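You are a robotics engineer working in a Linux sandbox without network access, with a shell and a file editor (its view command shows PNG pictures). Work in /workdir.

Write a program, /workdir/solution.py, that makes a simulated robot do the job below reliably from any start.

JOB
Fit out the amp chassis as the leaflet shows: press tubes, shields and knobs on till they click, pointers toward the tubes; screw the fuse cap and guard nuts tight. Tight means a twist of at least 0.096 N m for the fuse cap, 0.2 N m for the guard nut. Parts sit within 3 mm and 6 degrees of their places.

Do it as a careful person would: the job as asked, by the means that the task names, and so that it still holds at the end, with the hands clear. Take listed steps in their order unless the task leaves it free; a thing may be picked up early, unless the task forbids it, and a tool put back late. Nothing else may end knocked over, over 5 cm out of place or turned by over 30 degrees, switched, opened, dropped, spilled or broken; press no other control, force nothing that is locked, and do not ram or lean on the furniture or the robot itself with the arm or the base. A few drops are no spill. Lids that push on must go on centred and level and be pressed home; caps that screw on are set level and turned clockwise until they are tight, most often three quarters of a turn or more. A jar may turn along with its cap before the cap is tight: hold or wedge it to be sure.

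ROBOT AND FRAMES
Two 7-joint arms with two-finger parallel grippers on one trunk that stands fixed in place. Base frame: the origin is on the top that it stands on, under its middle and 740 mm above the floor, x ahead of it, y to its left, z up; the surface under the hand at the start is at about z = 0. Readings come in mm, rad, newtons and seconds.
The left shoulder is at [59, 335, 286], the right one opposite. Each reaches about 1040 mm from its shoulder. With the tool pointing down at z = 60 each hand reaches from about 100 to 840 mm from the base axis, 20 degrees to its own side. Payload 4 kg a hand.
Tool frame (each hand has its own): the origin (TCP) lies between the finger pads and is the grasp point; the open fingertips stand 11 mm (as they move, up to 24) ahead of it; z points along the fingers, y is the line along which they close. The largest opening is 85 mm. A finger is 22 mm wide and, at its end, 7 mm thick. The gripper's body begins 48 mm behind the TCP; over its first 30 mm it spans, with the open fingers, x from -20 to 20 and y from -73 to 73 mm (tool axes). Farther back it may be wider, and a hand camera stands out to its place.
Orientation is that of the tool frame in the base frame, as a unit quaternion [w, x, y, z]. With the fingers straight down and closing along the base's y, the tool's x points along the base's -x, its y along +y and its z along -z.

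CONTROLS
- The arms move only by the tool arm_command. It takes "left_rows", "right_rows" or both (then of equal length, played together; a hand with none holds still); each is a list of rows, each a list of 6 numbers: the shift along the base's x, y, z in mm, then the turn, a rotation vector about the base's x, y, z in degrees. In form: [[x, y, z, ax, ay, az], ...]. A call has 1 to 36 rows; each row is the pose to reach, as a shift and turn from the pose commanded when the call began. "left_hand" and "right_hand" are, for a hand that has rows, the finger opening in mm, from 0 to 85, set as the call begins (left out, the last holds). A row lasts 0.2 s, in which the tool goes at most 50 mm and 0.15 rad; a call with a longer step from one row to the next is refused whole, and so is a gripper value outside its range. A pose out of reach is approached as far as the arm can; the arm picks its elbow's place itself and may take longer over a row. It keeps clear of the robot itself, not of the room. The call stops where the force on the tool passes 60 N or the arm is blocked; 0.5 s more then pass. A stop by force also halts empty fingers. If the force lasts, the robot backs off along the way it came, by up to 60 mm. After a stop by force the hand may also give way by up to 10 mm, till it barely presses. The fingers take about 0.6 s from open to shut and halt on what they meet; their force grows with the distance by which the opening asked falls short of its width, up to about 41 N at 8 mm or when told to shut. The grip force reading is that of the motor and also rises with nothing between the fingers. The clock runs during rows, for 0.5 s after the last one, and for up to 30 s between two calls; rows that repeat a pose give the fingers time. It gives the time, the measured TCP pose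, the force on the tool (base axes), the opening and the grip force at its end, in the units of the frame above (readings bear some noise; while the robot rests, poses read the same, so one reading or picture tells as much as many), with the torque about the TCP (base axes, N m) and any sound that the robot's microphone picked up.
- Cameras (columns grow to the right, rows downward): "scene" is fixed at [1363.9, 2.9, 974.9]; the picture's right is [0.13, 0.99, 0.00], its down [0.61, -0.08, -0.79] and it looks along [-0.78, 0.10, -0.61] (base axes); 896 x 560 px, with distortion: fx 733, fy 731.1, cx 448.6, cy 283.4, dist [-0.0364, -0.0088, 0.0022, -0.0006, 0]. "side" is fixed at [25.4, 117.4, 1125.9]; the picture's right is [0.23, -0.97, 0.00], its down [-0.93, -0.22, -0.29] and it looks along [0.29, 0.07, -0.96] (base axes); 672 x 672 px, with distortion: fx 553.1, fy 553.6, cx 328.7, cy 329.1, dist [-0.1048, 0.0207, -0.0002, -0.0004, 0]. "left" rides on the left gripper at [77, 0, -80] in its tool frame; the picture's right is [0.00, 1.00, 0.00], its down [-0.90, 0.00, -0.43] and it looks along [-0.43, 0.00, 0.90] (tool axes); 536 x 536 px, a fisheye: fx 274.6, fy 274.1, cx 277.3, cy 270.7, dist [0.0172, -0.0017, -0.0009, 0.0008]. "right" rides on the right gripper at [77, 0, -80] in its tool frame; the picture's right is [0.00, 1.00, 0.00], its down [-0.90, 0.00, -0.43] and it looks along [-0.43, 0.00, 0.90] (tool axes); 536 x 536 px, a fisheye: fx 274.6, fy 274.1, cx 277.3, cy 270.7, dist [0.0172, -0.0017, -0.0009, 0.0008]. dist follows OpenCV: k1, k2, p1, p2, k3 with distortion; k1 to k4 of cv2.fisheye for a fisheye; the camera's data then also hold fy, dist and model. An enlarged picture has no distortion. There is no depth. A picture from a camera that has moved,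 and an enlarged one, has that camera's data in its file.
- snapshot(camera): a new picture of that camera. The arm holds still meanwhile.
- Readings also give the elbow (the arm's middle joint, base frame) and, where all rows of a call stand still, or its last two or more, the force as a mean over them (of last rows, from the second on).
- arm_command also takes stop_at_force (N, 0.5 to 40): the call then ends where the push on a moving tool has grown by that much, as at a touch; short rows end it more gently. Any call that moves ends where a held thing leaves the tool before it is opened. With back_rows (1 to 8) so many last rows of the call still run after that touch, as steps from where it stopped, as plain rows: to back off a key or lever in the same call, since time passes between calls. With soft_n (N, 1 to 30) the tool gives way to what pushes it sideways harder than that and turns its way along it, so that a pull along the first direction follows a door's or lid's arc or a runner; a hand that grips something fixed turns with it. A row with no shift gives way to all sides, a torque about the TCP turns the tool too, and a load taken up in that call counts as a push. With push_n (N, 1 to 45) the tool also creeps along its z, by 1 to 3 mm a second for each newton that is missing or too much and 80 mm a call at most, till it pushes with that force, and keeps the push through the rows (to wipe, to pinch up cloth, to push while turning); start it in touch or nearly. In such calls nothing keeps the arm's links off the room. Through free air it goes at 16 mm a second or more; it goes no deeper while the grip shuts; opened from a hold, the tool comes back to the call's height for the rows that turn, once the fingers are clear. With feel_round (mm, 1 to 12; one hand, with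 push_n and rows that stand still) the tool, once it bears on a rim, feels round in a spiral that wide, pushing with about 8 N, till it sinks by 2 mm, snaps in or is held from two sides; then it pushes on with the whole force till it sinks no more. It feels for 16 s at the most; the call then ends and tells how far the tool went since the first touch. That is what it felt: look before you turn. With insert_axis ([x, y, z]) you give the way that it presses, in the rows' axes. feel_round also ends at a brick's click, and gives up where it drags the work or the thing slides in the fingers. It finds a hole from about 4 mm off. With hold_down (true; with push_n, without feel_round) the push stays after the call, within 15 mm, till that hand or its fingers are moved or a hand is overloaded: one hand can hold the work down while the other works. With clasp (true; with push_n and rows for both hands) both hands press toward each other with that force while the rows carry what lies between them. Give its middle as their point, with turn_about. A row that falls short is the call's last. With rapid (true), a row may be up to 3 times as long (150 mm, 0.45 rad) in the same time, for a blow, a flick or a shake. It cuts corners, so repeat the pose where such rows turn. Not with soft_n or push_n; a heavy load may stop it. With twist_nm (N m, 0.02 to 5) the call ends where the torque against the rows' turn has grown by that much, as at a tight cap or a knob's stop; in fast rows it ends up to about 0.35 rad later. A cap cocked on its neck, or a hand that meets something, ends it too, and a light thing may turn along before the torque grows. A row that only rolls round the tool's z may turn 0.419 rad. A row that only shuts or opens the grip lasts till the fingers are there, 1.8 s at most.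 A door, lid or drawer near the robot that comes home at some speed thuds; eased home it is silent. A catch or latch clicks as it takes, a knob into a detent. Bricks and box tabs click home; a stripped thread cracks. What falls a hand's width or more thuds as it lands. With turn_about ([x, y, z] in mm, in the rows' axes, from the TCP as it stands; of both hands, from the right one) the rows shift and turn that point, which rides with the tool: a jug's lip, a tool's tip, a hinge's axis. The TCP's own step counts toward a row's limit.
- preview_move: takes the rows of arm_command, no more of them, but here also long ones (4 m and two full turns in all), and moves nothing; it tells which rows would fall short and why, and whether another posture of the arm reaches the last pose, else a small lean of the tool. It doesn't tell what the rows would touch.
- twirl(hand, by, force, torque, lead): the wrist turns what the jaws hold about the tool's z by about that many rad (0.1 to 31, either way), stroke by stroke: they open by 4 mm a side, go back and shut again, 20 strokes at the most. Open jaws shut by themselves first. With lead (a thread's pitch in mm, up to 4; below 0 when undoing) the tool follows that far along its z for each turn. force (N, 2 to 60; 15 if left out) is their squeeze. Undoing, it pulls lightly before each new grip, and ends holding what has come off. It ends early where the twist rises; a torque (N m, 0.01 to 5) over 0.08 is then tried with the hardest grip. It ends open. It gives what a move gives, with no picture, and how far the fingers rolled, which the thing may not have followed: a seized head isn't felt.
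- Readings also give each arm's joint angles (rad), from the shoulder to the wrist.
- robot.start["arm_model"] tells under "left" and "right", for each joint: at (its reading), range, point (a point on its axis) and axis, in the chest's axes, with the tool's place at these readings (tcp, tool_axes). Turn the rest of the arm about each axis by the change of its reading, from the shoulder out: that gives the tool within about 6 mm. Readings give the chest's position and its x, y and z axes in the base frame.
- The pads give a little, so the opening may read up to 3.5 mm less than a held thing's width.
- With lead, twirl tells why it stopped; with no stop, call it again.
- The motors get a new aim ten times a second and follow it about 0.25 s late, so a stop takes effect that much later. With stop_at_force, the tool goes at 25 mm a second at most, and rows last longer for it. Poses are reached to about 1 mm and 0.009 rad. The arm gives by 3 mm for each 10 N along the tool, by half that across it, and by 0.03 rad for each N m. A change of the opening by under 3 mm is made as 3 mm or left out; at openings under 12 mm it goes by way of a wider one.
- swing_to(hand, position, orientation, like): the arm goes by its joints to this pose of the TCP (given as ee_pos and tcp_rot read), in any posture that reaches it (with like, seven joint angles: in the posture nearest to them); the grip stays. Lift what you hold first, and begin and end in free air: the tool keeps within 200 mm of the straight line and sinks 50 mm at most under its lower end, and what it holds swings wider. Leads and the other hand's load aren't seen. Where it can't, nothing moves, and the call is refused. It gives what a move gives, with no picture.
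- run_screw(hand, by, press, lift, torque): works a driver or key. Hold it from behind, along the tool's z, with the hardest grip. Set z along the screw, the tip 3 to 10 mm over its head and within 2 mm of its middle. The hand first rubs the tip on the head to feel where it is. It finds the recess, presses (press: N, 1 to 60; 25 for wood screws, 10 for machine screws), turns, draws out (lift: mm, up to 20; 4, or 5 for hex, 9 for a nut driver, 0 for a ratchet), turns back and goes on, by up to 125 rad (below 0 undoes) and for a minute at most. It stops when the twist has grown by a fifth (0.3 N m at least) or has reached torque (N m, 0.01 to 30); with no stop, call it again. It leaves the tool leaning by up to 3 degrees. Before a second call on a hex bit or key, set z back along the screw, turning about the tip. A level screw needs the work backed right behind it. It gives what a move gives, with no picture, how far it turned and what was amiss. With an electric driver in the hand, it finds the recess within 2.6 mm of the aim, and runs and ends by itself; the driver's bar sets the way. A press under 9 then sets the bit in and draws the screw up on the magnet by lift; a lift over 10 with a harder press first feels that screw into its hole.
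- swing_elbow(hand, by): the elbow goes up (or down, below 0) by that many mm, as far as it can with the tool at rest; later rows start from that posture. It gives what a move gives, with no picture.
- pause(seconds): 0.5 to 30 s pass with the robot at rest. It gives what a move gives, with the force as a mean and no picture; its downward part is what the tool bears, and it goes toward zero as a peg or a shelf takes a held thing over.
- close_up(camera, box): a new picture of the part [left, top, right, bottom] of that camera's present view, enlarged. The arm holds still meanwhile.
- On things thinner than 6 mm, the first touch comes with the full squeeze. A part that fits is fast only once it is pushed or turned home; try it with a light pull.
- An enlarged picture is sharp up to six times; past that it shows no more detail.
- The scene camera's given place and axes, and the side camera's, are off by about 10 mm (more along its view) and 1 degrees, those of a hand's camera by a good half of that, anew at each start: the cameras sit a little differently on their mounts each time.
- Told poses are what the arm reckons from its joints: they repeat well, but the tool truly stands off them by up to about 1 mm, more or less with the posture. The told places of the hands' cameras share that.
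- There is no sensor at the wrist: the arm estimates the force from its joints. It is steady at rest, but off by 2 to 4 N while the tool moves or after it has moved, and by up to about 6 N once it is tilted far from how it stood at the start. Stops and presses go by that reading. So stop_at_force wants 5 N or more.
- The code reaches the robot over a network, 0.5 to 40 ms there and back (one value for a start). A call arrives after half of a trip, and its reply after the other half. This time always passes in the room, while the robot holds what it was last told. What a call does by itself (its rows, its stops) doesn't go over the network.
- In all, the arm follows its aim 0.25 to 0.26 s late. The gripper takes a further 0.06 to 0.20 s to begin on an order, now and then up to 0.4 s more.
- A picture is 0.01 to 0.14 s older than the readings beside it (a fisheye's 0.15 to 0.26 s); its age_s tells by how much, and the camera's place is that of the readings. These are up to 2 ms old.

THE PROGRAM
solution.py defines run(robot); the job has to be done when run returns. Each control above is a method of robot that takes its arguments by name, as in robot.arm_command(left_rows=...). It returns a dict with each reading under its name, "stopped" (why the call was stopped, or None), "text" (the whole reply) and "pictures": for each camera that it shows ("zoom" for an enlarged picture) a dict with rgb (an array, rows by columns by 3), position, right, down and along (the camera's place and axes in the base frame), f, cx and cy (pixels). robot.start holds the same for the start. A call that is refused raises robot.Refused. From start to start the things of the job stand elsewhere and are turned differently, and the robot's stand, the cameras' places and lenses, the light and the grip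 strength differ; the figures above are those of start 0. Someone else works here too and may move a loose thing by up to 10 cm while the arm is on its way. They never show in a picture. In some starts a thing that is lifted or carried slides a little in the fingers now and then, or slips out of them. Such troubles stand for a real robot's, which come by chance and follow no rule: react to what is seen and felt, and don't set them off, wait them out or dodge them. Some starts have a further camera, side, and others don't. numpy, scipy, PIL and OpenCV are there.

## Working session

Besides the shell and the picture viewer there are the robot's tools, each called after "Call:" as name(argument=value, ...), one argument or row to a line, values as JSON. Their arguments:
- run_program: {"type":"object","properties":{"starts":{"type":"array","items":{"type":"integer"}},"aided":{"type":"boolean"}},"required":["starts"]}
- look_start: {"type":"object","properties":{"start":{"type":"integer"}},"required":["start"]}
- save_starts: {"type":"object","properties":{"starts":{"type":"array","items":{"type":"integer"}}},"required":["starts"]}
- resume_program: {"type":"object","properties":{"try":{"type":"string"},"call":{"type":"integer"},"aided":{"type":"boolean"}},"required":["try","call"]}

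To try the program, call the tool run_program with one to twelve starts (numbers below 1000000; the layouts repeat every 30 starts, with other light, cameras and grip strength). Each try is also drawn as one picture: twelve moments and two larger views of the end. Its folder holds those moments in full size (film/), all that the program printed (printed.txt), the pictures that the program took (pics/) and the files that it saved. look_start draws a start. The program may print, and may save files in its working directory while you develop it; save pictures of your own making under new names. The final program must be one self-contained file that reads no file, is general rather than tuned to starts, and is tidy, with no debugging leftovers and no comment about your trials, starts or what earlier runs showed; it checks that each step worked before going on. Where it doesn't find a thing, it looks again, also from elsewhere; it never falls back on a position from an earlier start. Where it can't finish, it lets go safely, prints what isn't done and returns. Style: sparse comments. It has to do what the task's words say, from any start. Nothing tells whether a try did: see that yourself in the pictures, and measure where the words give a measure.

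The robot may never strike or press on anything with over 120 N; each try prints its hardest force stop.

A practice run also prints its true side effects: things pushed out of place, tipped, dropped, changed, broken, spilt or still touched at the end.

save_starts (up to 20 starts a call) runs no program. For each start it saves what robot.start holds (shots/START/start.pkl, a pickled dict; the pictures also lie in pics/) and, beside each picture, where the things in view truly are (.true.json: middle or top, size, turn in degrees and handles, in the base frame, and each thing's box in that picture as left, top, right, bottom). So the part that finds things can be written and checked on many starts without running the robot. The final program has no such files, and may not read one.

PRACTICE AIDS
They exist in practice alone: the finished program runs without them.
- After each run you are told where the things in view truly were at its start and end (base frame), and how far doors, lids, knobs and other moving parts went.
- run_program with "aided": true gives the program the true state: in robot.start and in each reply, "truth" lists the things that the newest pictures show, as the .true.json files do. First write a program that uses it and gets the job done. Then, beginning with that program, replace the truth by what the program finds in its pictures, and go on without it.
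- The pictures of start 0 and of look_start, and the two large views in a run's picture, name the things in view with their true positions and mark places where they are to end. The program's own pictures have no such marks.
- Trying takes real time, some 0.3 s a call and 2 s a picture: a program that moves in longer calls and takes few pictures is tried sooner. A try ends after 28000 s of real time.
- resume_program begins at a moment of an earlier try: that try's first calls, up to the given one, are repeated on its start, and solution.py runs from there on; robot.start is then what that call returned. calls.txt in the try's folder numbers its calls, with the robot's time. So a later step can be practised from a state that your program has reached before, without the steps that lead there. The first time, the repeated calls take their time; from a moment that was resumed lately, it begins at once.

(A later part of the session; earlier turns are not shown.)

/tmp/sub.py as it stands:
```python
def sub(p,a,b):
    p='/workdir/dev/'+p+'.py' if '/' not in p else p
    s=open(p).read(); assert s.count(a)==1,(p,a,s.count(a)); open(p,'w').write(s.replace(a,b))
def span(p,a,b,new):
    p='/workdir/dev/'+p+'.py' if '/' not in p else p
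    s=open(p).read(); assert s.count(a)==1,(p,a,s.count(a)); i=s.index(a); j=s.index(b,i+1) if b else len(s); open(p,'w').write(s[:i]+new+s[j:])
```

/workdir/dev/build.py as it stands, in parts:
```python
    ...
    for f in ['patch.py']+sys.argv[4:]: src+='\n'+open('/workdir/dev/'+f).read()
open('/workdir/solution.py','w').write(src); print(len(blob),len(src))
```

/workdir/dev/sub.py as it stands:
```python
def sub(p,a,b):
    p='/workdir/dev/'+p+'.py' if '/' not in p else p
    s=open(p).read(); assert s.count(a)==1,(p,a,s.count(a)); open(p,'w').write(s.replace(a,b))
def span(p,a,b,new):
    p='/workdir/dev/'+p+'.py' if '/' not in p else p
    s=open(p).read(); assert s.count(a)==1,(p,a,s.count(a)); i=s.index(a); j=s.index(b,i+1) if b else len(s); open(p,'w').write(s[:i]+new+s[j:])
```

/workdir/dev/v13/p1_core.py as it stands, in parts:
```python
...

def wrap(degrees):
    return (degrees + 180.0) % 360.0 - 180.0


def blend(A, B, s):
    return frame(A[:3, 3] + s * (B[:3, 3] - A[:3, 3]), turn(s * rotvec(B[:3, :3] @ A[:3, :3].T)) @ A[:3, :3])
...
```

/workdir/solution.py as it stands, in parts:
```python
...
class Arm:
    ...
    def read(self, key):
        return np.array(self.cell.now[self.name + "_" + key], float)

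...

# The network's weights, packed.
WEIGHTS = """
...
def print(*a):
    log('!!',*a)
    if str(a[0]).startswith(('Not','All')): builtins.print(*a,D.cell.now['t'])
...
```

```bash
cd /workdir/dev; cat p5_sight.py
```

```text
# ---------------------------------------------------------------- sight

# A small U-Net that marks, for each layer, the pixels inside that layer's outlines.
# Each step has a kind (fold down, residual, up, plain, output), a kernel size and a number of channels.
NETWORK = [("d", 3, 24), ("r", 3, 24), ("d", 1, 40), ("r", 3, 40), ("d", 1, 64), ("r", 3, 64), ("d", 1, 80),
           ("r", 3, 80), ("r", 3, 80), ("r", 3, 80), ("u", 1, 64), ("r", 3, 64), ("r", 3, 64), ("u", 1, 40),
           ("r", 3, 40), ("r", 3, 40), ("p", 1, 72), ("o", 1, len(LAYERS))]


def quarter_turn(n):
    """How n channels trade places when the picture turns by a quarter."""
    k = np.arange(n)
    return np.where((k < 8) | (n < 20), k, k // 4 * 4 + (k + 1) % 4)


@functools.cache
def weights():
    """Kernels and biases; weights that a quarter turn maps onto each other are stored once."""
    data, out, before = io.BytesIO(lzma.decompress(base64.b85decode("".join(WEIGHTS.split())))), [], 3
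    for kind, size, n in NETWORK:
        order = quarter_turn(before)
        if kind == "d":
            order = np.rot90(np.arange(4 * before).reshape(2, 2, before))[..., order].ravel()
        index = first = np.arange(size * size * len(order) * n).reshape(size, size, -1, n)
        for _ in range(3):
            index = np.rot90(index)[:, :, order][..., quarter_turn(n)]
            first = np.minimum(first, index)
        slot = np.unique(first.ravel(), return_inverse=True)[1].reshape(size * size, -1, n)
        scale, *bias = np.frombuffer(data.read(4 * n + 4), "<f4")
        out.append((np.frombuffer(data.read(slot.max() + 1), np.int8)[slot] * scale, np.array(bias)))
        before = n
    return out


def segment(rgb):
    x, skips = np.sqrt(rgb.astype(np.float32) / 255) * 4 - 2, []
    for (kind, size, n), (kernel, bias) in zip(NETWORK, weights()):
        if kind == "d":
            skips.append(x)
            x = np.dstack([x[i::2, j::2] for i in (0, 1) for j in (0, 1)])
        side = len(x)
        wide = side + size - 1
        flat = np.pad(x, ((size // 2, size // 2 + 1), (size // 2, size // 2), (0, 0))).reshape(-1, x.shape[2])
        y = bias + sum(flat[k // size * wide + k % size:][:side * wide] @ w for k, w in enumerate(kernel))
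        y = y.reshape(side, wide, n)[:, :side]
        if kind == "u":
            x = cv2.resize(y, None, fx=2, fy=2) + skips.pop()
        else:
            x = y if kind == "o" else np.maximum(y + x if kind == "r" else y, 0)
    return dict(zip(LAYERS, np.ascontiguousarray(x.transpose(2, 0, 1))))


class View:
    """The network's layers for one enlarged picture, with the poses of the tool and its camera."""

    def __init__(self, rgb, f, centre, tool, mount, depth, width, grain=0.85):
        side = 16 * round(len(rgb) * np.clip(depth / f / grain, 0.2, 1.6) / 16)
        self.finer = functools.cache(lambda: type(self)(rgb, f, centre, tool, mount, depth, width, 0.47)) if depth / f < 0.7 else None
        self.layers = segment(cv2.resize(rgb, (side, side), interpolation=cv2.INTER_AREA if side < len(rgb) else cv2.INTER_LINEAR))
        self.size = side // 4
        self.f, self.c = f * self.size / len(rgb), centre * self.size / len(rgb) - 0.5
        self.tool, self.pose = tool, tool @ mount
        balls = hand_balls(round(min(width, 85)))
        balls = balls[(balls[:, 2] > -100) & (np.abs(balls[:, 0]) < 30)]
        P = apply(tool, balls[:, :3])
        uv, r = self.project(P), (balls[:, 3] + 6) * self.f / self.depth(P)
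        rise = r[:, None] ** 2 - (np.arange(self.size) - uv[:, :1]) ** 2
        self.hand_top = np.where(rise > 0, uv[:, 1:] - np.sqrt(np.abs(rise)), self.size).min(0)

    def suited(self, kind):
        return self.finer() if kind in SMALL and self.finer else self

    @property
    def eye(self):
        return self.pose[:3, 3]

    def depth(self, P):
        return (P - self.eye) @ self.pose[:3, 2]

    def project(self, P):
        X = (P - self.eye) @ self.pose[:3, :3]
        return X[..., :2] / np.maximum(X[..., 2:], 0.1) * self.f + self.c

    def rays(self, uv):
        return np.insert((uv - self.c) / self.f, 2, 1, -1) @ self.pose[:3, :3].T

    def shows(self, uv, past_hand=False):
        inside = (np.abs(uv - self.size / 2 + 0.5) < self.size / 2 - 2).all(-1)
        return inside & (past_hand | (uv[..., 1] < self.hand_top[np.clip(uv[..., 0], 0, self.size - 1).astype(int)]))

    def chance(self, layer, uv):
        flat = uv.reshape(-1, 2).astype(np.float32)
        grid = np.resize(flat, (len(flat) // 256 + 1, 256, 2))
        logit = cv2.remap(self.layers[layer], grid, None, cv2.INTER_LINEAR, borderMode=cv2.BORDER_REPLICATE)
        return expit(logit.ravel()[:len(flat)].reshape(uv.shape[:-1]))

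    def edges(self, thing, reach, past_hand=False):
        """Rows along each outline: a point, its outward way, how far out the edge lies, its weight and the most it could weigh."""
        rows = [np.zeros((0, 9))]
        for layer, points in PIECES[thing.kind]:
            P = apply(thing.pose, points)
            P = P[self.depth(P) > 30]
            uv = self.project(P)
            if len(P) < 3 or not self.shows(uv, True).any():
                continue
            a = cv2.convexHull(uv.astype(np.float32), returnPoints=False)[:, 0]
            b = np.roll(a, -1)
            length = norm(uv[b] - uv[a])
            end = np.cumsum(length)
            s = np.arange(0.5, end[-1], max(1.5, end[-1] / 90))
            k = np.searchsorted(end, s)
            X = P[b[k]] + (P[a[k]] - P[b[k]]) * ((end[k] - s) / length[k])[:, None]
            at, normal, mm = self.project(X), unit(uv[b] - uv[a])[k, ::-1] * (1, -1), self.depth(X) / self.f
            steps = np.linspace(-1, 1, 17) * np.maximum(reach / mm, 2)[:, None]
            chance = self.chance(layer, at[:, None] + normal[:, None] * steps[..., None])
            drop = np.maximum(-np.diff(chance), 0)
            peak = drop ** 3 + 1e-15
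            offset = np.sum(peak * (steps[:, 1:] + steps[:, :-1]) / 2, 1) / peak.sum(1)
            clear = np.minimum(2.2 * drop.max(1) / (steps[:, 1] - steps[:, 0]), drop.sum(1))
            outward = np.column_stack([normal, -np.sum(normal * (at - self.c), 1) / self.f]) @ self.pose[:3, :3].T
            trust = np.full(len(X), LAYER_TRUST.get(layer, 1))
            rows.append(np.column_stack([X, outward, offset * mm, trust * clear ** 2, trust])[self.shows(at, past_hand)])
        return rows


SWELL, FAINT, SURE = 3, 0.15, 0.3
LAYER_TRUST = {"foot": 0.5, "top": 0.7, "deck": 0.15}
SMALL = ("guard nut", "fuse cap", "fuse", "knob")
FREE, FLAT = vec(30, 30, 30, 1, 1, 1), vec(30, 30, 0.01, 1e-5, 1e-5, 1)


def nudged(T, step, about):
    R = turn(step[3:])
    return frame(about + step[:3] + R @ (T[:3, 3] - about), R @ T[:3, :3])


def fit(thing, views, spread=FREE, axes=np.eye(3), reaches=(9, 7, 5, 4, 3, 3), past_hand=False, arm=None):
    """Move the thing onto its outlines, by about the spread at most (mm and rad, in the axes); with an arm, also find its camera's mount."""
    prior = 1 / np.r_[spread, vec(10, 10, 10, 0.02, 0.02, 0.02) if arm else np.full(6, 1e-7)] ** 2
    total = np.zeros(12)
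    for reach in reaches:
        middle, blocks = thing.middle, []
        for view in views:
            for rows in view.edges(thing, reach, past_hand):
                X, m, R, weight = rows[:, :3], rows[:, 3:6], view.tool[:3, :3], rows[:, 7:8]
                J = np.hstack([m @ axes, np.cross(X - middle, m) @ axes, -m @ R, -np.cross(X - view.eye, m) @ R, rows[:, 6:7]])
                # An outline may come out a little too wide or too narrow all round.
                blocks.append(np.hstack([J - (weight * J).sum(0) / (weight.sum() + SWELL), weight]))
        J, offset, weight = np.split(np.vstack(blocks), (12, 13), 1)
        step = np.zeros((12, 1))
        for scale in (reach, reach / 3, reach / 6):
            W = J * weight / (1 + ((offset - J @ step) / scale) ** 2)
            step = np.linalg.solve(W.T @ J + np.diag(prior), W.T @ offset - (prior * total)[:, None])
        step = step[:, 0]
        total += step
        thing.pose = nudged(thing.pose, np.r_[axes @ step[:3], axes @ step[3:6]], middle)
        if arm:
            arm.mount = nudged(arm.mount, step[6:], arm.mount[:3, 3])
            for view in views:
                view.pose = view.tool @ arm.mount
    thing.sureness = np.mean(sorted(match(thing, view, past_hand) for view in views)[-np.clip(len(views) // 2, 2, 4):])
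    return thing


def match(thing, view, past_hand=False):
    """The share of the thing's outline that the view bears out."""
    offset, weight, most = np.vstack(view.edges(thing, 3, past_hand))[:, 6:].T
    return np.sum(weight * np.exp(-(offset / 2) ** 2)) / (most.sum() + 2)


def evidence(views, layer, P):
    """How far the views agree that the points lie within the layer, from -1 to 1."""
    total, seen = 0, 0.3
    for view in views:
        uv = view.project(P)
        shown = view.shows(uv)
        total, seen = total + shown * (2 * view.chance(layer, uv) - 1), seen + shown
    return total / seen


def find_flat(kind, views, floor=0, others=()):
    """Where a thing that stands flat fits best, seen from above, and not on one of the others."""
    grid = np.dstack([*np.meshgrid(np.arange(0, 760, 6), np.arange(-900, 900, 6)), np.zeros((300, 127))])
    rest, layers = LEAFLET if kind == "leaflet" else frame((0, 0, floor)), collections.defaultdict(list)
    for layer, points in PIECES[kind]:
        layers[layer].append(apply(rest, points[points[:, 0] < 90] if kind == "leaflet" else points))
    taken, best = sum(other.distance(grid + 4 * UP) < 0 for other in others), (0, None)
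    maps = {layer: evidence(views, layer, grid + UP * pieces[0][:, 2].mean()) for layer, pieces in layers.items()}
    maps = {layer: np.float32(np.where(taken, -0.5, seen + 0.5 * (seen != 0))) for layer, seen in maps.items()}
    for yaw in range(-90, 270 if kind in ("chassis", "tube tray") else 90, 5):
        score = 0
        for layer, pieces in layers.items():
            stamp = np.zeros((101, 101), np.float32)
            for P in pieces:
                cv2.fillConvexPoly(stamp, cv2.convexHull(np.int32((P @ turn(UP, -yaw))[:, :2] / 6 + 50.5)), 1)
            stamp = (2 * stamp - cv2.dilate(stamp, np.ones((5, 5)))) / np.sqrt(stamp.sum())
            score = score + cv2.filter2D(maps[layer], -1, stamp, borderType=cv2.BORDER_CONSTANT)
        if score.max() > best[0]:
            best = score.max(), flat_frame(*grid.reshape(-1, 3)[score.argmax(), :2], yaw) @ rest
    return Thing(kind, best[1]) if best[0] > 0.5 else None


def contrast(kind, p, R, views, depth):
    """For a batch of middles and turns of a part, how much more its layers hold that far inside its outlines than outside."""
    ways, middle, total = ring(1, 24)[:, :2], Thing(kind, np.eye(4)).middle, 0
    for (layer, points), view in itertools.product(PIECES[kind], views):
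        uv = view.project((points[::1 + len(points) // 48] - middle) @ R.swapaxes(1, 2) + p[:, None])
        rim = np.take_along_axis(uv, (uv @ ways[::2].T).argmax(1)[..., None], 1).repeat(2, 1)
        rim, step = (rim + np.roll(rim, -1, 1)) / 2, ways * max(depth * view.f / view.depth(p[0]), 0.8)
        drop = view.chance(layer, rim - step) - view.chance(layer, rim + step)
        total = total + LAYER_TRUST.get(layer, 1) * (drop * view.shows(rim)).mean(1)
    return total


def search(kind, centre, views):
    """The part, with its middle near the centre, that the views bear out best."""
    rng, middle = np.random.default_rng(0), Thing(kind, np.eye(4)).middle
    resting = [spins(20)[:, :3, :3] @ turn((0, 1, 0), lean) @ turn(UP, roll) for lean, _ in RESTS[kind] for roll in rolls(kind)[:2]]
    R = np.vstack([*resting, Rotation.random(200, rng).as_matrix()])
    R = R[np.argsort(-contrast(kind, np.tile(centre, (len(R), 1)), R, views, 4))]
    seeds = []
    for r in R:
        seeds += [r] * all(angle(r.T, other.T)[2 * (kind != "knob"):].max() > 35 for other in seeds[:12])
    p, R = np.tile(centre, (len(seeds[:12]), 1)), np.array(seeds[:12])
    for size, kept in ((1, 8), (0.7, 6), (0.5, 4), (0.35, 3), (0.25, 3)):
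        noise = rng.normal(size=(len(p), 24, 6)) * size * (np.arange(24) > 0)[:, None]
        p, R = (p[:, None] + noise[..., :3] * (1.5, 1.5, 3)).reshape(-1, 3), turn(0.2 * noise[..., 3:].reshape(-1, 3)) @ R.repeat(24, 0)
        score = contrast(kind, p, R, views, 1.5 + 2 * size).reshape(-1, 24)
        best = (score.argmax(1) + 24 * np.arange(len(score)))[np.argsort(-score.max(1))[:kept]]
        p, R = p[best], R[best]
    parts = [fit(Thing(kind, frame(at - r @ middle, r)), views, reaches=(6, 4, 3, 3, 3)) for at, r in zip(p, R)]
    part = max(parts, key=lambda part: part.sureness + 0.02 * part.axis[2])
    if kind == "fuse" and part.axis[2] < 0:
        part.pose = part.pose @ frame(2 * middle, DOWN)
    return part


# How a part rests: its lean, and the height of its middle over what it rests on.
RESTS = {"power tube": [(0, 49), (93.4, 16.2)], "rectifier": [(0, 53.8), (89.5, 17.2)], "preamp tube": [(0, 39), (90, 10.4)],
         "shield": [(0, 31.2), (90, 15.9)], "guard nut": [(0, 6.6), (90, 12.3)], "fuse cap": [(0, 11.6), (90, 12.1)],
         "fuse": [(0, 16), (90, 3.1)], "knob": [(0, 10.6), (125, 10.2), (90, 11.6), (179.9, 10.5)]}
STANDING = ("shield", "guard nut", "fuse cap", "knob", "guard")


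def rolls(kind):
    """The turns about its own axis with which a part may lie."""
    return (76, -76, 90, -90) if kind == "knob" else range(0, 360, 15)


def at_rest(part, views, ground):
    """The part put down exactly on the table, the felt or the deck, if it can be there and the views agree."""
    lean, options = angle(part.axis, UP), []
    for (rest, height), floor in itertools.product(RESTS[part.kind], (0, 8, DECK)):
        if abs(lean - rest) < 22 and abs(floor + height - part.middle[2]) < 7:
            step = np.r_[0, 0, floor + height - part.middle[2], unit(np.cross(UP, part.axis)) * np.radians(rest - lean)]
            exact = fit(Thing(part.kind, nudged(part.pose, step, part.middle)), views, FLAT, reaches=(4, 3, 3))
            free = clearance(apply(exact.pose, exact.skin())[None], 0, ground)[0] > -3
            borne = clearance(exact.middle + ring(3, 6, -height)[:, None], 0, ground).max() < 1.5
            stable = free and borne if rest or part.kind in STANDING else floor == 8
            options += [exact] * bool(stable and exact.sureness > (0.93 if abs(lean - rest) > 8 else 0.85) * part.sureness)
    return max(options, key=lambda option: option.sureness, default=part)


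def find_parts(kind, views, ground):
    """The parts of a kind that two or more of the views show."""
    if kind == "guard":
        guard = find_flat(kind, views, 8)
        guard = guard and fit(guard, views, vec(30, 30, 9, 0.02, 0.02, 1), reaches=(18, 12, 8, 5, 4, 3))
        return [guard] if guard and guard.sureness > FAINT else []
    layer, heights, views = PIECES[kind][0][0], np.arange(2, 170, 1.5)[:, None], [view.suited(kind) for view in views]
    P = [np.zeros((0, 3))]
    for view in views:
        heat = expit(view.layers["core"]) * expit(view.layers[layer])
        uv = np.argwhere((heat > 0.08) & (heat == cv2.dilate(heat, np.ones((5, 5)))))[:, ::-1]
        P += [view.eye + ray * (heights - view.eye[2]) / min(ray[2], -0.3) for ray in view.rays(uv[view.shows(uv)])]
    P = np.vstack(P)
    if not len(P):
        return []
    uv = np.array([view.project(P) for view in views])
    shown = np.array([view.shows(at) for view, at in zip(views, uv)])
    votes = np.array([np.sqrt(view.chance("core", at) * view.chance(layer, at)) for view, at in zip(views, uv)]) * shown
    found = []
    while (support := (votes.sum(0) - votes.max(0)) * (votes.sum(0) > 0.3 * shown.sum(0))).max() > 0.3:
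        best = support.argmax()
        near = [views[k] for rank, k in enumerate(np.argsort(-votes[:, best])[:6]) if rank < 2 or votes[k, best] > 0.15]
        part = at_rest(search(kind, P[best], near), near, ground)
        votes *= norm(uv - uv[:, best:best + 1]) > 3.5
        if part.sureness > FAINT:
            found.append(part)
    return sorted(found, key=lambda part: -part.sureness)
```

```bash
cd /workdir/dev; python3 build.py ../net3.pkl 20 final; python3 - <<'E'
import ast,re,collections
s=open('/workdir/solution.py').read(); s=s[:s.index("# The network's weights")]
t=ast.parse(s); names=[n.name for n in ast.walk(t) if isinstance(n,(ast.FunctionDef,ast.ClassDef))]+[x.id for n in t.body if isinstance(n,ast.Assign) for g in n.targets for x in ast.walk(g) if isinstance(x,ast.Name)]+[a.asname or a.name for n in t.body if isinstance(n,(ast.Import,ast.ImportFrom)) for a in n.names]
print([n for n in names if len(re.findall(r'\b'+n+r'\b',s))<2])
print(len(s.split('\n')),max(map(len,s.split('\n'))),sum(len(l)>140 for l in s.split('\n')))
E
python3 -m pyflakes ../solution.py 2>&1 | head
```

```text
88070 173643
['wrap', 'run']
1676 141 2
python3.13: No module named pyflakes
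```

```bash
cd /workdir/dev; grep -n "wrap(" *.py | grep -v "^p1_core" | cut -c1-100 | head -5; cat > /tmp/ed.py <<'E'
exec(open('/workdir/dev/sub.py').read())
sub('p1_core','''def wrap(degrees):
    return (degrees + 180.0) % 360.0 - 180.0


''','')
E
python3 /tmp/ed.py; awk 'length>140{print FILENAME": "$0}' p[1-7]_*.py; python3 build.py ../net3.pkl 20 dev
```

```text
e11.py:62:            y0=wrap(yaw_of(arm.pose)-180); sg=-np.sign(wrap(y0-0))
e12.py:13:            b.call('arm_command',right_rows=[[0,0,0,0,0,-step]]); o.append(f"{wrap(yaw_of(
ev.py:11:    y=wrap(yaw_of(p.pose)-yaw_of(t['pose'])) if t['pose'] is not None and p.kind in('knob',
ev.py:20:            ch=find_flat('chassis',W); fit(ch,W,FLAT,reaches=(25,18,12,8,5),arm=arm); e0=np
ev.py:24:            e=np.r_[(ch.pose-C[h]['chassis'])[:3,3],wrap(yaw_of(ch.pose)-yaw_of(C[h]['chass
p5_sight.py:     """Move the thing onto its outlines, by about the spread at most (mm and rad, in the axes); with an arm, also find its camera's mount."""
p6_plan.py:             cover = min(np.clip(np.minimum(11 - np.abs(x), -z) / min(4, part.high[1]), 0, 1).mean() for x, _, z in map(np.transpose, inside))
88070 179763
```

Call:
run_program(
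  starts=[600,601,602,603,604,605,606,607,608,609,610,618],
  aided=true,
)

```text
start 600: the program ran to its end; ended at 2702 s after 1103 calls; force stops 0; side effects: none; picture: runs/025_start600/film.png
truly, at the start (base frame, mm): amp chassis middle [325.0, 70.0, 66.0], turned -90.0 degrees; tube guard middle [334.0, -336.0, 66.0], turned 179.0 degrees; fuse middle [395.0, -205.0, 24.0], turned -90.0 degrees; rectifier tube middle [392.0, 415.0, 62.0], turned -90.0 degrees; power tube middle [353.0, 530.0, 16.0], turned 84.0 degrees; power tube middle [561.0, 459.0, 16.0], turned -36.0 degrees; guard nut middle [494.0, -211.0, 15.0], turned 113.0 degrees; guard nut middle [471.0, -281.0, 15.0], turned -170.0 degrees; preamp tube middle [470.0, 346.0, 10.0], turned -24.0 degrees; preamp tube middle [452.0, 450.0, 15.0], turned -72.0 degrees; preamp tube middle [353.0, 291.0, 10.0], turned -88.0 degrees; tube shield middle [110.0, 495.0, 16.0], turned 150.0 degrees; tube shield middle [255.0, 415.0, 39.0], turned -90.0 degrees; tube shield middle [167.0, 367.0, 16.0], turned 79.0 degrees; fuse cap middle [381.0, -233.0, 20.0], turned -90.0 degrees; pointer knob middle [232.0, -202.0, 19.0], turned -73.0 degrees
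truly, at the end (base frame, mm): amp chassis middle [325.0, 70.0, 66.0], turned -90.0 degrees; tube guard middle [384.0, 133.0, 112.0], turned -90.0 degrees; rectifier tube middle [383.0, 80.0, 107.0], turned -139.0 degrees; power tube middle [383.0, 184.0, 102.0], turned 52.0 degrees; power tube middle [383.0, 132.0, 102.0], turned 7.0 degrees; guard nut middle [383.0, 10.0, 63.0], turned -164.0 degrees; guard nut middle [383.0, 254.0, 63.0], turned -125.0 degrees; preamp tube middle [309.0, 235.0, 85.0], turned 1.0 degrees; preamp tube middle [309.0, 115.0, 85.0], turned -104.0 degrees; preamp tube middle [309.0, 175.0, 85.0], turned -60.0 degrees; tube shield middle [309.0, 175.0, 86.0], turned -120.0 degrees; tube shield middle [309.0, 115.0, 86.0], turned 119.0 degrees; tube shield middle [309.0, 235.0, 86.0], turned 60.0 degrees; fuse cap middle [253.0, -90.0, 80.0], turned -60.0 degrees; pointer knob middle [250.0, 55.0, 69.0], turned -90.0 degrees; pointer knob middle [250.0, -10.0, 69.0], turned -90.0 degrees
All parts are fitted. 2701.6

start 601: the program ran to its end; ended at 2322 s after 1002 calls; force stops 0; side effects: none; picture: runs/025_start601/film.png
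truly, at the start (base frame, mm): amp chassis middle [325.0, -80.0, 66.0], turned -90.0 degrees; tube guard middle [365.0, -482.0, 66.0], turned 0.0 degrees; fuse middle [395.0, -355.0, 24.0], turned -90.0 degrees; rectifier tube middle [392.0, 265.0, 62.0], turned -90.0 degrees; power tube middle [539.0, 303.0, 16.0], turned -33.0 degrees; power tube middle [392.0, 200.0, 57.0], turned -90.0 degrees; guard nut middle [496.0, -363.0, 15.0], turned -104.0 degrees; guard nut middle [515.0, -409.0, 12.0], turned -56.0 degrees; preamp tube middle [325.0, 330.0, 47.0], turned -90.0 degrees; preamp tube middle [421.0, 381.0, 10.0], turned 82.0 degrees; preamp tube middle [269.0, 146.0, 10.0], turned -104.0 degrees; tube shield middle [271.0, 336.0, 24.0], turned -19.0 degrees; tube shield middle [165.0, 271.0, 16.0], turned -19.0 degrees; tube shield middle [181.0, 205.0, 16.0], turned -87.0 degrees; fuse cap middle [444.0, -303.0, 12.0], turned -179.0 degrees; pointer knob middle [239.0, -345.0, 19.0], turned 66.0 degrees
truly, at the end (base frame, mm): amp chassis middle [325.0, -80.0, 66.0], turned -90.0 degrees; tube guard middle [383.0, -17.0, 112.0], turned 90.0 degrees; fuse middle [253.0, -240.0, 70.0], turned -1.0 degrees; rectifier tube middle [383.0, -70.0, 107.0], turned -105.0 degrees; power tube middle [383.0, 34.0, 102.0], turned 36.0 degrees; power tube middle [383.0, -18.0, 102.0], turned -115.0 degrees; guard nut middle [383.0, 104.0, 63.0], turned -74.0 degrees; guard nut middle [383.0, -140.0, 63.0], turned -40.0 degrees; preamp tube middle [309.0, -35.0, 85.0], turned -150.0 degrees; preamp tube middle [309.0, 85.0, 85.0], turned 31.0 degrees; preamp tube middle [309.0, 25.0, 85.0], turned 60.0 degrees; tube shield middle [309.0, -35.0, 86.0], turned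 102.0 degrees; tube shield middle [309.0, 85.0, 87.0], turned -179.0 degrees; tube shield middle [309.0, 25.0, 86.0], turned 164.0 degrees; fuse cap middle [253.0, -240.0, 80.0], turned 94.0 degrees; pointer knob middle [249.0, -95.0, 69.0], turned -91.0 degrees
All parts are fitted. 2322.0

start 602: the program ran to its end; ended at 2670 s after 1059 calls; force stops 0; side effects: none; picture: runs/025_start602/film.png
truly, at the start (base frame, mm): amp chassis middle [275.0, 70.0, 66.0], turned -90.0 degrees; tube guard middle [315.0, -332.0, 66.0], turned 0.0 degrees; fuse middle [345.0, -205.0, 24.0], turned -90.0 degrees; rectifier tube middle [418.0, 345.0, 17.0], turned -5.0 degrees; power tube middle [268.0, 565.0, 26.0], turned 0.0 degrees; power tube middle [342.0, 350.0, 57.0], turned -90.0 degrees; guard nut middle [455.0, -241.0, 15.0], turned -171.0 degrees; guard nut middle [354.0, -268.0, 15.0], turned 132.0 degrees; preamp tube middle [443.0, 504.0, 10.0], turned -134.0 degrees; preamp tube middle [343.0, 528.0, 10.0], turned 84.0 degrees; preamp tube middle [408.0, 410.0, 10.0], turned -24.0 degrees; tube shield middle [21.0, 520.0, 16.0], turned 161.0 degrees; tube shield middle [38.0, 451.0, 16.0], turned 158.0 degrees; tube shield middle [184.0, 301.0, 16.0], turned -91.0 degrees; fuse cap middle [345.0, -153.0, 12.0], turned -175.0 degrees; pointer knob middle [124.0, -164.0, 11.0], turned 24.0 degrees
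truly, at the end (base frame, mm): amp chassis middle [275.0, 70.0, 66.0], turned -90.0 degrees; tube guard middle [333.0, 132.0, 112.0], turned 90.0 degrees; fuse middle [345.0, -205.0, 24.0], turned -90.0 degrees; rectifier tube middle [333.0, 80.0, 107.0], turned -59.0 degrees; power tube middle [333.0, 184.0, 102.0], turned -119.0 degrees; power tube middle [333.0, 132.0, 102.0], turned -135.0 degrees; guard nut middle [333.0, 254.0, 63.0], turned -160.0 degrees; guard nut middle [333.0, 10.0, 63.0], turned 83.0 degrees; preamp tube middle [259.0, 235.0, 85.0], turned 30.0 degrees; preamp tube middle [259.0, 175.0, 85.0], turned 150.0 degrees; preamp tube middle [259.0, 115.0, 85.0], turned 121.0 degrees; tube shield middle [259.0, 175.0, 86.0], turned 152.0 degrees; tube shield middle [259.0, 115.0, 86.0], turned 92.0 degrees; tube shield middle [182.0, 296.0, 16.0], turned -90.0 degrees; fuse cap middle [345.0, -153.0, 12.0], turned -175.0 degrees; pointer knob middle [124.0, -164.0, 11.0], turned 24.0 degrees
Not done: shield, fuse, fuse cap, knob, knob, knob 2669.6

start 603: the program ran to its end; ended at 2561 s after 1088 calls; force stops 0; side effects: none; picture: runs/025_start603/film.png
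truly, at the start (base frame, mm): amp chassis middle [321.0, -36.0, 66.0], turned -88.0 degrees; tube guard middle [365.0, -432.0, 66.0], turned 0.0 degrees; fuse middle [395.0, -305.0, 24.0], turned -90.0 degrees; rectifier tube middle [465.0, 332.0, 20.0], turned -21.0 degrees; power tube middle [464.0, 390.0, 19.0], turned -29.0 degrees; power tube middle [392.0, 250.0, 57.0], turned -90.0 degrees; guard nut middle [463.0, -262.0, 7.0], turned -87.0 degrees; guard nut middle [519.0, -270.0, 8.0], turned -116.0 degrees; preamp tube middle [521.0, 222.0, 10.0], turned -40.0 degrees; preamp tube middle [342.0, 197.0, 10.0], turned -104.0 degrees; preamp tube middle [388.0, 432.0, 10.0], turned 89.0 degrees; tube shield middle [238.0, 402.0, 24.0], turned 11.0 degrees; tube shield middle [255.0, 315.0, 39.0], turned -90.0 degrees; tube shield middle [239.0, 252.0, 24.0], turned -58.0 degrees; fuse cap middle [386.0, -336.0, 20.0], turned -161.0 degrees; pointer knob middle [207.0, -307.0, 11.0], turned -175.0 degrees
truly, at the end (base frame, mm): amp chassis middle [322.0, -36.0, 66.0], turned -88.0 degrees; tube guard middle [377.0, 28.0, 112.0], turned 92.0 degrees; fuse middle [255.0, -198.0, 70.0], turned -58.0 degrees; rectifier tube middle [379.0, -24.0, 107.0], turned -107.0 degrees; power tube middle [376.0, 80.0, 102.0], turned 108.0 degrees; power tube middle [378.0, 28.0, 102.0], turned -118.0 degrees; guard nut middle [374.0, 150.0, 63.0], turned -78.0 degrees; guard nut middle [382.0, -94.0, 63.0], turned -115.0 degrees; preamp tube middle [304.0, 9.0, 85.0], turned 17.0 degrees; preamp tube middle [302.0, 69.0, 85.0], turned 138.0 degrees; preamp tube middle [300.0, 129.0, 85.0], turned 115.0 degrees; tube shield middle [300.0, 129.0, 86.0], turned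 70.0 degrees; tube shield middle [302.0, 69.0, 86.0], turned -105.0 degrees; tube shield middle [304.0, 9.0, 86.0], turned 100.0 degrees; fuse cap middle [255.0, -198.0, 80.0], turned -129.0 degrees; pointer knob middle [245.0, 12.0, 69.0], turned -88.0 degrees
All parts are fitted. 2561.2

start 604: the program ran to its end; ended at 2672 s after 1120 calls; force stops 0; side effects: none; picture: runs/025_start604/film.png
truly, at the start (base frame, mm): amp chassis middle [325.0, -180.0, 66.0], turned -90.0 degrees; tube guard middle [365.0, -582.0, 66.0], turned 0.0 degrees; fuse middle [395.0, -455.0, 24.0], turned -90.0 degrees; rectifier tube middle [392.0, 165.0, 62.0], turned -90.0 degrees; power tube middle [392.0, 230.0, 57.0], turned -90.0 degrees; power tube middle [524.0, 99.0, 16.0], turned -168.0 degrees; guard nut middle [525.0, -451.0, 7.0], turned 139.0 degrees; guard nut middle [460.0, -512.0, 15.0], turned -90.0 degrees; preamp tube middle [385.0, 283.0, 10.0], turned 91.0 degrees; preamp tube middle [486.0, 267.0, 10.0], turned -160.0 degrees; preamp tube middle [461.0, 165.0, 10.0], turned -17.0 degrees; tube shield middle [42.0, 227.0, 16.0], turned -86.0 degrees; tube shield middle [109.0, 132.0, 16.0], turned 131.0 degrees; tube shield middle [220.0, 97.0, 24.0], turned 7.0 degrees; fuse cap middle [445.0, -435.0, 20.0], turned 67.0 degrees; pointer knob middle [232.0, -429.0, 19.0], turned 57.0 degrees
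truly, at the end (base frame, mm): amp chassis middle [325.0, -180.0, 66.0], turned -90.0 degrees; tube guard middle [382.0, -118.0, 112.0], turned 90.0 degrees; fuse middle [253.0, -341.0, 70.0], turned -68.0 degrees; rectifier tube middle [383.0, -170.0, 107.0], turned -90.0 degrees; power tube middle [383.0, -118.0, 102.0], turned -135.0 degrees; power tube middle [383.0, -66.0, 102.0], turned 22.0 degrees; guard nut middle [383.0, -240.0, 63.0], turned -27.0 degrees; guard nut middle [383.0, 4.0, 63.0], turned -40.0 degrees; preamp tube middle [309.0, -135.0, 85.0], turned 150.0 degrees; preamp tube middle [309.0, -75.0, 85.0], turned 90.0 degrees; preamp tube middle [309.0, -15.0, 85.0], turned 128.0 degrees; tube shield middle [309.0, -15.0, 86.0], turned 59.0 degrees; tube shield middle [309.0, -75.0, 86.0], turned -29.0 degrees; tube shield middle [309.0, -135.0, 86.0], turned 143.0 degrees; fuse cap middle [253.0, -340.0, 80.0], turned 149.0 degrees; pointer knob middle [249.0, -260.0, 69.0], turned -90.0 degrees
All parts are fitted. 2671.8

start 605: the program ran to its end; ended at 2406 s after 1013 calls; force stops 0; side effects: none; picture: runs/025_start605/film.png
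truly, at the start (base frame, mm): amp chassis middle [329.0, 13.0, 66.0], turned -91.0 degrees; tube guard middle [374.0, -390.0, 66.0], turned 0.0 degrees; fuse middle [405.0, -263.0, 24.0], turned -90.0 degrees; rectifier tube middle [398.0, 362.0, 62.0], turned -91.0 degrees; power tube middle [432.0, 473.0, 24.0], turned -153.0 degrees; power tube middle [397.0, 297.0, 57.0], turned -91.0 degrees; guard nut middle [502.0, -322.0, 15.0], turned 159.0 degrees; guard nut middle [450.0, -338.0, 15.0], turned -67.0 degrees; preamp tube middle [285.0, 260.0, 17.0], turned -153.0 degrees; preamp tube middle [518.0, 293.0, 10.0], turned -35.0 degrees; preamp tube middle [330.0, 299.0, 47.0], turned -91.0 degrees; tube shield middle [288.0, 441.0, 24.0], turned 171.0 degrees; tube shield middle [241.0, 372.0, 24.0], turned -52.0 degrees; tube shield middle [230.0, 267.0, 24.0], turned 154.0 degrees; fuse cap middle [423.0, -292.0, 20.0], turned 175.0 degrees; pointer knob middle [244.0, -304.0, 19.0], turned -72.0 degrees
truly, at the end (base frame, mm): amp chassis middle [329.0, 13.0, 66.0], turned -91.0 degrees; tube guard middle [388.0, 74.0, 112.0], turned 89.0 degrees; rectifier tube middle [387.0, 22.0, 107.0], turned -107.0 degrees; power tube middle [390.0, 126.0, 102.0], turned 88.0 degrees; power tube middle [388.0, 74.0, 102.0], turned -122.0 degrees; guard nut middle [386.0, -48.0, 63.0], turned 152.0 degrees; guard nut middle [391.0, 196.0, 63.0], turned 12.0 degrees; preamp tube middle [315.0, 118.0, 85.0], turned 119.0 degrees; preamp tube middle [317.0, 178.0, 85.0], turned -61.0 degrees; preamp tube middle [314.0, 58.0, 85.0], turned -107.0 degrees; tube shield middle [317.0, 178.0, 86.0], turned 105.0 degrees; tube shield middle [315.0, 118.0, 86.0],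 turned -144.0 degrees; tube shield middle [314.0, 58.0, 86.0], turned -159.0 degrees; fuse cap middle [254.0, -145.0, 80.0], turned -142.0 degrees; pointer knob middle [252.0, -65.0, 69.0], turned -91.0 degrees; pointer knob middle [255.0, 65.0, 69.0], turned -90.0 degrees
All parts are fitted. 2405.6

start 606: the program ran to its end; ended at 3418 s after 1468 calls; force stops 0; side effects: none; picture: runs/025_start606/film.png
truly, at the start (base frame, mm): amp chassis middle [325.0, -80.0, 66.0], turned -90.0 degrees; tube guard middle [365.0, -482.0, 66.0], turned 0.0 degrees; fuse middle [395.0, -355.0, 24.0], turned -90.0 degrees; rectifier tube middle [460.0, 191.0, 17.0], turned -16.0 degrees; power tube middle [461.0, 251.0, 20.0], turned -48.0 degrees; power tube middle [478.0, 310.0, 16.0], turned 90.0 degrees; guard nut middle [491.0, -330.0, 15.0], turned -59.0 degrees; guard nut middle [505.0, -426.0, 15.0], turned 13.0 degrees; preamp tube middle [333.0, 378.0, 10.0], turned 86.0 degrees; preamp tube middle [323.0, 143.0, 10.0], turned -83.0 degrees; preamp tube middle [494.0, 370.0, 10.0], turned -76.0 degrees; tube shield middle [227.0, 348.0, 24.0], turned -96.0 degrees; tube shield middle [75.0, 205.0, 16.0], turned -159.0 degrees; tube shield middle [190.0, 206.0, 16.0], turned 62.0 degrees; fuse cap middle [398.0, -391.0, 20.0], turned -3.0 degrees; pointer knob middle [180.0, -356.0, 11.0], turned 96.0 degrees
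truly, at the end (base frame, mm): amp chassis middle [309.0, -84.0, 66.0], turned -95.0 degrees; tube guard middle [373.0, -27.0, 112.0], turned 85.0 degrees; rectifier tube middle [368.0, -78.0, 107.0], turned -92.0 degrees; power tube middle [376.0, 25.0, 102.0], turned 25.0 degrees; power tube middle [372.0, -27.0, 102.0], turned -28.0 degrees; guard nut middle [382.0, 95.0, 63.0], turned -39.0 degrees; guard nut middle [362.0, -148.0, 63.0], turned 31.0 degrees; preamp tube middle [302.0, 22.0, 85.0], turned -79.0 degrees; preamp tube middle [307.0, 82.0, 85.0], turned -7.0 degrees; preamp tube middle [297.0, -38.0, 85.0], turned 172.0 degrees; tube shield middle [297.0, -38.0, 85.0], turned 168.0 degrees; tube shield middle [307.0, 82.0, 86.0], turned 55.0 degrees; tube shield middle [302.0, 22.0, 86.0], turned 171.0 degrees; fuse cap middle [224.0, -237.0, 80.0], turned -7.0 degrees; pointer knob middle [470.0, -424.0, 18.0], turned 11.0 degrees; pointer knob middle [233.0, -92.0, 69.0], turned -94.0 degrees
Not done: knob 3418.3

start 607: the program ran to its end; ended at 2100 s after 881 calls; force stops 0; side effects: none; picture: runs/025_start607/film.png
truly, at the start (base frame, mm): amp chassis middle [331.0, 27.0, 66.0], turned -89.0 degrees; tube guard middle [365.0, -382.0, 66.0], turned 0.0 degrees; fuse middle [395.0, -255.0, 24.0], turned -90.0 degrees; rectifier tube middle [399.0, 356.0, 62.0], turned -92.0 degrees; power tube middle [535.0, 430.0, 16.0], turned -172.0 degrees; power tube middle [397.0, 291.0, 57.0], turned -92.0 degrees; guard nut middle [454.0, -288.0, 15.0], turned 165.0 degrees; guard nut middle [520.0, -292.0, 8.0], turned 39.0 degrees; preamp tube middle [334.0, 423.0, 47.0], turned -92.0 degrees; preamp tube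 middle [374.0, 484.0, 10.0], turned 90.0 degrees; preamp tube middle [330.0, 293.0, 47.0], turned -92.0 degrees; tube shield middle [209.0, 467.0, 16.0], turned 113.0 degrees; tube shield middle [262.0, 360.0, 39.0], turned -92.0 degrees; tube shield middle [229.0, 309.0, 24.0], turned -38.0 degrees; fuse cap middle [481.0, -232.0, 20.0], turned 83.0 degrees; pointer knob middle [262.0, -312.0, 19.0], turned 174.0 degrees
truly, at the end (base frame, mm): amp chassis middle [331.0, 27.0, 66.0], turned -89.0 degrees; tube guard middle [389.0, 90.0, 112.0], turned 91.0 degrees; rectifier tube middle [389.0, 37.0, 107.0], turned -121.0 degrees; power tube middle [388.0, 141.0, 102.0], turned 53.0 degrees; power tube middle [388.0, 89.0, 102.0], turned -121.0 degrees; guard nut middle [387.0, 211.0, 63.0], turned 176.0 degrees; guard nut middle [390.0, -33.0, 63.0], turned -54.0 degrees; preamp tube middle [314.0, 71.0, 85.0], turned -151.0 degrees; preamp tube middle [313.0, 191.0, 85.0], turned -142.0 degrees; preamp tube middle [314.0, 131.0, 85.0], turned -121.0 degrees; tube shield middle [313.0, 191.0, 86.0], turned 179.0 degrees; tube shield middle [314.0, 71.0, 86.0], turned 102.0 degrees; tube shield middle [314.0, 131.0, 86.0], turned -157.0 degrees; fuse cap middle [261.0, -134.0, 80.0], turned 113.0 degrees; pointer knob middle [257.0, -54.0, 69.0], turned -90.0 degrees; pointer knob middle [255.0, 76.0, 69.0], turned -89.0 degrees
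All parts are fitted. 2100.4

start 608: the program ran to its end; ended at 2683 s after 1076 calls; force stops 0; side effects: none; picture: runs/025_start608/film.png
truly, at the start (base frame, mm): amp chassis middle [325.0, 20.0, 66.0], turned -90.0 degrees; tube guard middle [365.0, -382.0, 66.0], turned 0.0 degrees; fuse middle [395.0, -255.0, 24.0], turned -90.0 degrees; rectifier tube middle [444.0, 397.0, 30.0], turned -139.0 degrees; power tube middle [432.0, 465.0, 23.0], turned -160.0 degrees; power tube middle [472.0, 305.0, 16.0], turned -15.0 degrees; guard nut middle [524.0, -298.0, 7.0], turned 173.0 degrees; guard nut middle [422.0, -317.0, 15.0], turned 175.0 degrees; preamp tube middle [239.0, 482.0, 10.0], turned 85.0 degrees; preamp tube middle [325.0, 365.0, 47.0], turned -90.0 degrees; preamp tube middle [385.0, 252.0, 10.0], turned 82.0 degrees; tube shield middle [122.0, 434.0, 16.0], turned -102.0 degrees; tube shield middle [177.0, 363.0, 16.0], turned 180.0 degrees; tube shield middle [191.0, 297.0, 20.0], turned -179.0 degrees; fuse cap middle [386.0, -203.0, 12.0], turned -2.0 degrees; pointer knob middle [293.0, -269.0, 19.0], turned 27.0 degrees
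truly, at the end (base frame, mm): amp chassis middle [325.0, 20.0, 66.0], turned -90.0 degrees; tube guard middle [383.0, 82.0, 112.0], turned 90.0 degrees; fuse middle [252.0, -140.0, 70.0], turned -45.0 degrees; rectifier tube middle [383.0, 30.0, 107.0], turned 12.0 degrees; power tube middle [383.0, 82.0, 102.0], turned 94.0 degrees; power tube middle [383.0, 134.0, 102.0], turned 20.0 degrees; guard nut middle [383.0, -40.0, 63.0], turned 86.0 degrees; guard nut middle [383.0, 204.0, 63.0], turned -166.0 degrees; preamp tube middle [309.0, 185.0, 85.0], turned 31.0 degrees; preamp tube middle [309.0, 65.0, 85.0], turned -151.0 degrees; preamp tube middle [309.0, 125.0, 85.0], turned 165.0 degrees; tube shield middle [309.0, 125.0, 86.0], turned -143.0 degrees; tube shield middle [309.0, 185.0, 86.0], turned 70.0 degrees; tube shield middle [309.0, 65.0, 86.0], turned 165.0 degrees; fuse cap middle [253.0, -140.0, 80.0], turned -75.0 degrees; pointer knob middle [249.0, -60.0, 69.0], turned -91.0 degrees
All parts are fitted. 2683.3

start 609: the program ran to its end; ended at 2201 s after 948 calls; force stops 0; side effects: none; picture: runs/025_start609/film.png
truly, at the start (base frame, mm): amp chassis middle [325.0, -180.0, 66.0], turned -90.0 degrees; tube guard middle [370.0, -594.0, 66.0], turned -1.0 degrees; fuse middle [402.0, -468.0, 24.0], turned -91.0 degrees; rectifier tube middle [392.0, 165.0, 62.0], turned -90.0 degrees; power tube middle [481.0, 217.0, 16.0], turned 90.0 degrees; power tube middle [538.0, 140.0, 16.0], turned 166.0 degrees; guard nut middle [459.0, -417.0, 7.0], turned 165.0 degrees; guard nut middle [499.0, -539.0, 15.0], turned -75.0 degrees; preamp tube middle [325.0, 230.0, 47.0], turned -90.0 degrees; preamp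 tube middle [467.0, 56.0, 10.0], turned -15.0 degrees; preamp tube middle [266.0, 58.0, 16.0], turned -152.0 degrees; tube shield middle [281.0, 205.0, 24.0], turned -6.0 degrees; tube shield middle [100.0, 160.0, 16.0], turned 121.0 degrees; tube shield middle [147.0, 120.0, 16.0], turned -34.0 degrees; fuse cap middle [414.0, -520.0, 20.0], turned -6.0 degrees; pointer knob middle [277.0, -444.0, 19.0], turned 151.0 degrees
truly, at the end (base frame, mm): amp chassis middle [325.0, -180.0, 66.0], turned -90.0 degrees; tube guard middle [383.0, -117.0, 112.0], turned 90.0 degrees; rectifier tube middle [383.0, -170.0, 107.0], turned -120.0 degrees; power tube middle [383.0, -118.0, 102.0], turned -98.0 degrees; power tube middle [383.0, -66.0, 102.0], turned 52.0 degrees; guard nut middle [383.0, -240.0, 63.0], turned 176.0 degrees; guard nut middle [383.0, 4.0, 63.0], turned -48.0 degrees; preamp tube middle [309.0, -135.0, 85.0], turned -121.0 degrees; preamp tube middle [309.0, -15.0, 85.0], turned -46.0 degrees; preamp tube middle [309.0, -75.0, 85.0], turned 109.0 degrees; tube shield middle [309.0, -135.0, 86.0], turned 159.0 degrees; tube shield middle [309.0, -75.0, 86.0], turned 42.0 degrees; tube shield middle [309.0, -15.0, 86.0], turned -16.0 degrees; fuse cap middle [252.0, -340.0, 80.0], turned -57.0 degrees; pointer knob middle [249.0, -260.0, 69.0], turned -91.0 degrees; pointer knob middle [249.0, -130.0, 69.0], turned -91.0 degrees
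All parts are fitted. 2200.5

start 610: the program ran to its end; ended at 2369 s after 1026 calls; force stops 0; side effects: none; picture: runs/025_start610/film.png
truly, at the start (base frame, mm): amp chassis middle [325.0, -80.0, 66.0], turned -90.0 degrees; tube guard middle [308.0, -498.0, 66.0], turned 0.0 degrees; fuse middle [395.0, -355.0, 24.0], turned -90.0 degrees; rectifier tube middle [392.0, 265.0, 62.0], turned -90.0 degrees; power tube middle [504.0, 260.0, 16.0], turned 177.0 degrees; power tube middle [402.0, 147.0, 51.0], turned 170.0 degrees; guard nut middle [454.0, -318.0, 10.0], turned -158.0 degrees; guard nut middle [421.0, -415.0, 15.0], turned -91.0 degrees; preamp tube middle [451.0, 160.0, 10.0], turned -179.0 degrees; preamp tube middle [325.0, 265.0, 47.0], turned -90.0 degrees; preamp tube middle [407.0, 384.0, 10.0], turned 89.0 degrees; tube shield middle [128.0, 330.0, 16.0], turned -7.0 degrees; tube shield middle [274.0, 268.0, 24.0], turned -178.0 degrees; tube shield middle [258.0, 180.0, 24.0], turned 36.0 degrees; fuse cap middle [500.0, -415.0, 20.0], turned 89.0 degrees; pointer knob middle [202.0, -435.0, 11.0], turned -63.0 degrees
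truly, at the end (base frame, mm): amp chassis middle [325.0, -80.0, 66.0], turned -90.0 degrees; tube guard middle [384.0, -18.0, 112.0], turned 90.0 degrees; fuse middle [253.0, -241.0, 70.0], turned -46.0 degrees; rectifier tube middle [383.0, -70.0, 107.0], turned -90.0 degrees; power tube middle [383.0, 34.0, 102.0], turned -83.0 degrees; power tube middle [383.0, -18.0, 102.0], turned -161.0 degrees; guard nut middle [383.0, -140.0, 63.0], turned -103.0 degrees; guard nut middle [383.0, 104.0, 63.0], turned -12.0 degrees; preamp tube middle [309.0, 85.0, 85.0], turned 45.0 degrees; preamp tube middle [309.0, -35.0, 85.0], turned -135.0 degrees; preamp tube middle [309.0, 25.0, 85.0], turned 90.0 degrees; tube shield middle [309.0, 85.0, 86.0], turned 37.0 degrees; tube shield middle [309.0, 25.0, 86.0], turned 168.0 degrees; tube shield middle [309.0, -35.0, 86.0], turned -157.0 degrees; fuse cap middle [253.0, -240.0, 80.0], turned 89.0 degrees; pointer knob middle [250.0, -95.0, 69.0], turned -90.0 degrees
All parts are fitted. 2368.9

start 618: the program ran to its end; ended at 3503 s after 1405 calls; force stops 0; side effects: none; picture: runs/025_start618/film.png
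truly, at the start (base frame, mm): amp chassis middle [275.0, 70.0, 66.0], turned -90.0 degrees; tube guard middle [315.0, -332.0, 66.0], turned 0.0 degrees; fuse middle [345.0, -205.0, 24.0], turned -90.0 degrees; rectifier tube middle [417.0, 340.0, 17.0], turned -25.0 degrees; power tube middle [346.0, 411.0, 57.0], turned -167.0 degrees; power tube middle [345.0, 473.0, 57.0], turned -114.0 degrees; guard nut middle [378.0, -199.0, 15.0], turned 24.0 degrees; guard nut middle [410.0, -262.0, 15.0], turned -90.0 degrees; preamp tube middle [348.0, 525.0, 10.0], turned -91.0 degrees; preamp tube middle [245.0, 533.0, 10.0], turned 88.0 degrees; preamp tube middle [223.0, 292.0, 10.0], turned -94.0 degrees; tube shield middle [231.0, 444.0, 24.0], turned -6.0 degrees; tube shield middle [164.0, 431.0, 23.0], turned 163.0 degrees; tube shield middle [176.0, 374.0, 24.0], turned -16.0 degrees; fuse cap middle [345.0, -262.0, 20.0], turned -90.0 degrees; pointer knob middle [258.0, -156.0, 13.0], turned -167.0 degrees
truly, at the end (base frame, mm): amp chassis middle [275.0, 70.0, 66.0], turned -90.0 degrees; tube guard middle [333.0, 132.0, 112.0], turned 90.0 degrees; rectifier tube middle [333.0, 80.0, 107.0], turned -58.0 degrees; power tube middle [333.0, 132.0, 102.0], turned 133.0 degrees; power tube middle [333.0, 184.0, 102.0], turned -174.0 degrees; guard nut middle [333.0, 10.0, 63.0], turned 36.0 degrees; guard nut middle [333.0, 254.0, 63.0], turned -54.0 degrees; preamp tube middle [259.0, 175.0, 85.0], turned -150.0 degrees; preamp tube middle [259.0, 235.0, 85.0], turned 30.0 degrees; preamp tube middle [259.0, 115.0, 85.0], turned -127.0 degrees; tube shield middle [259.0, 235.0, 86.0], turned -135.0 degrees; tube shield middle [259.0, 115.0, 86.0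], turned -131.0 degrees; tube shield middle [259.0, 175.0, 86.0], turned -112.0 degrees; fuse cap middle [203.0, -90.0, 80.0], turned -45.0 degrees; pointer knob middle [168.0, -152.0, 10.0], turned -2.0 degrees; pointer knob middle [199.0, -10.0, 69.0], turned -90.0 degrees
Not done: knob 3503.4
```

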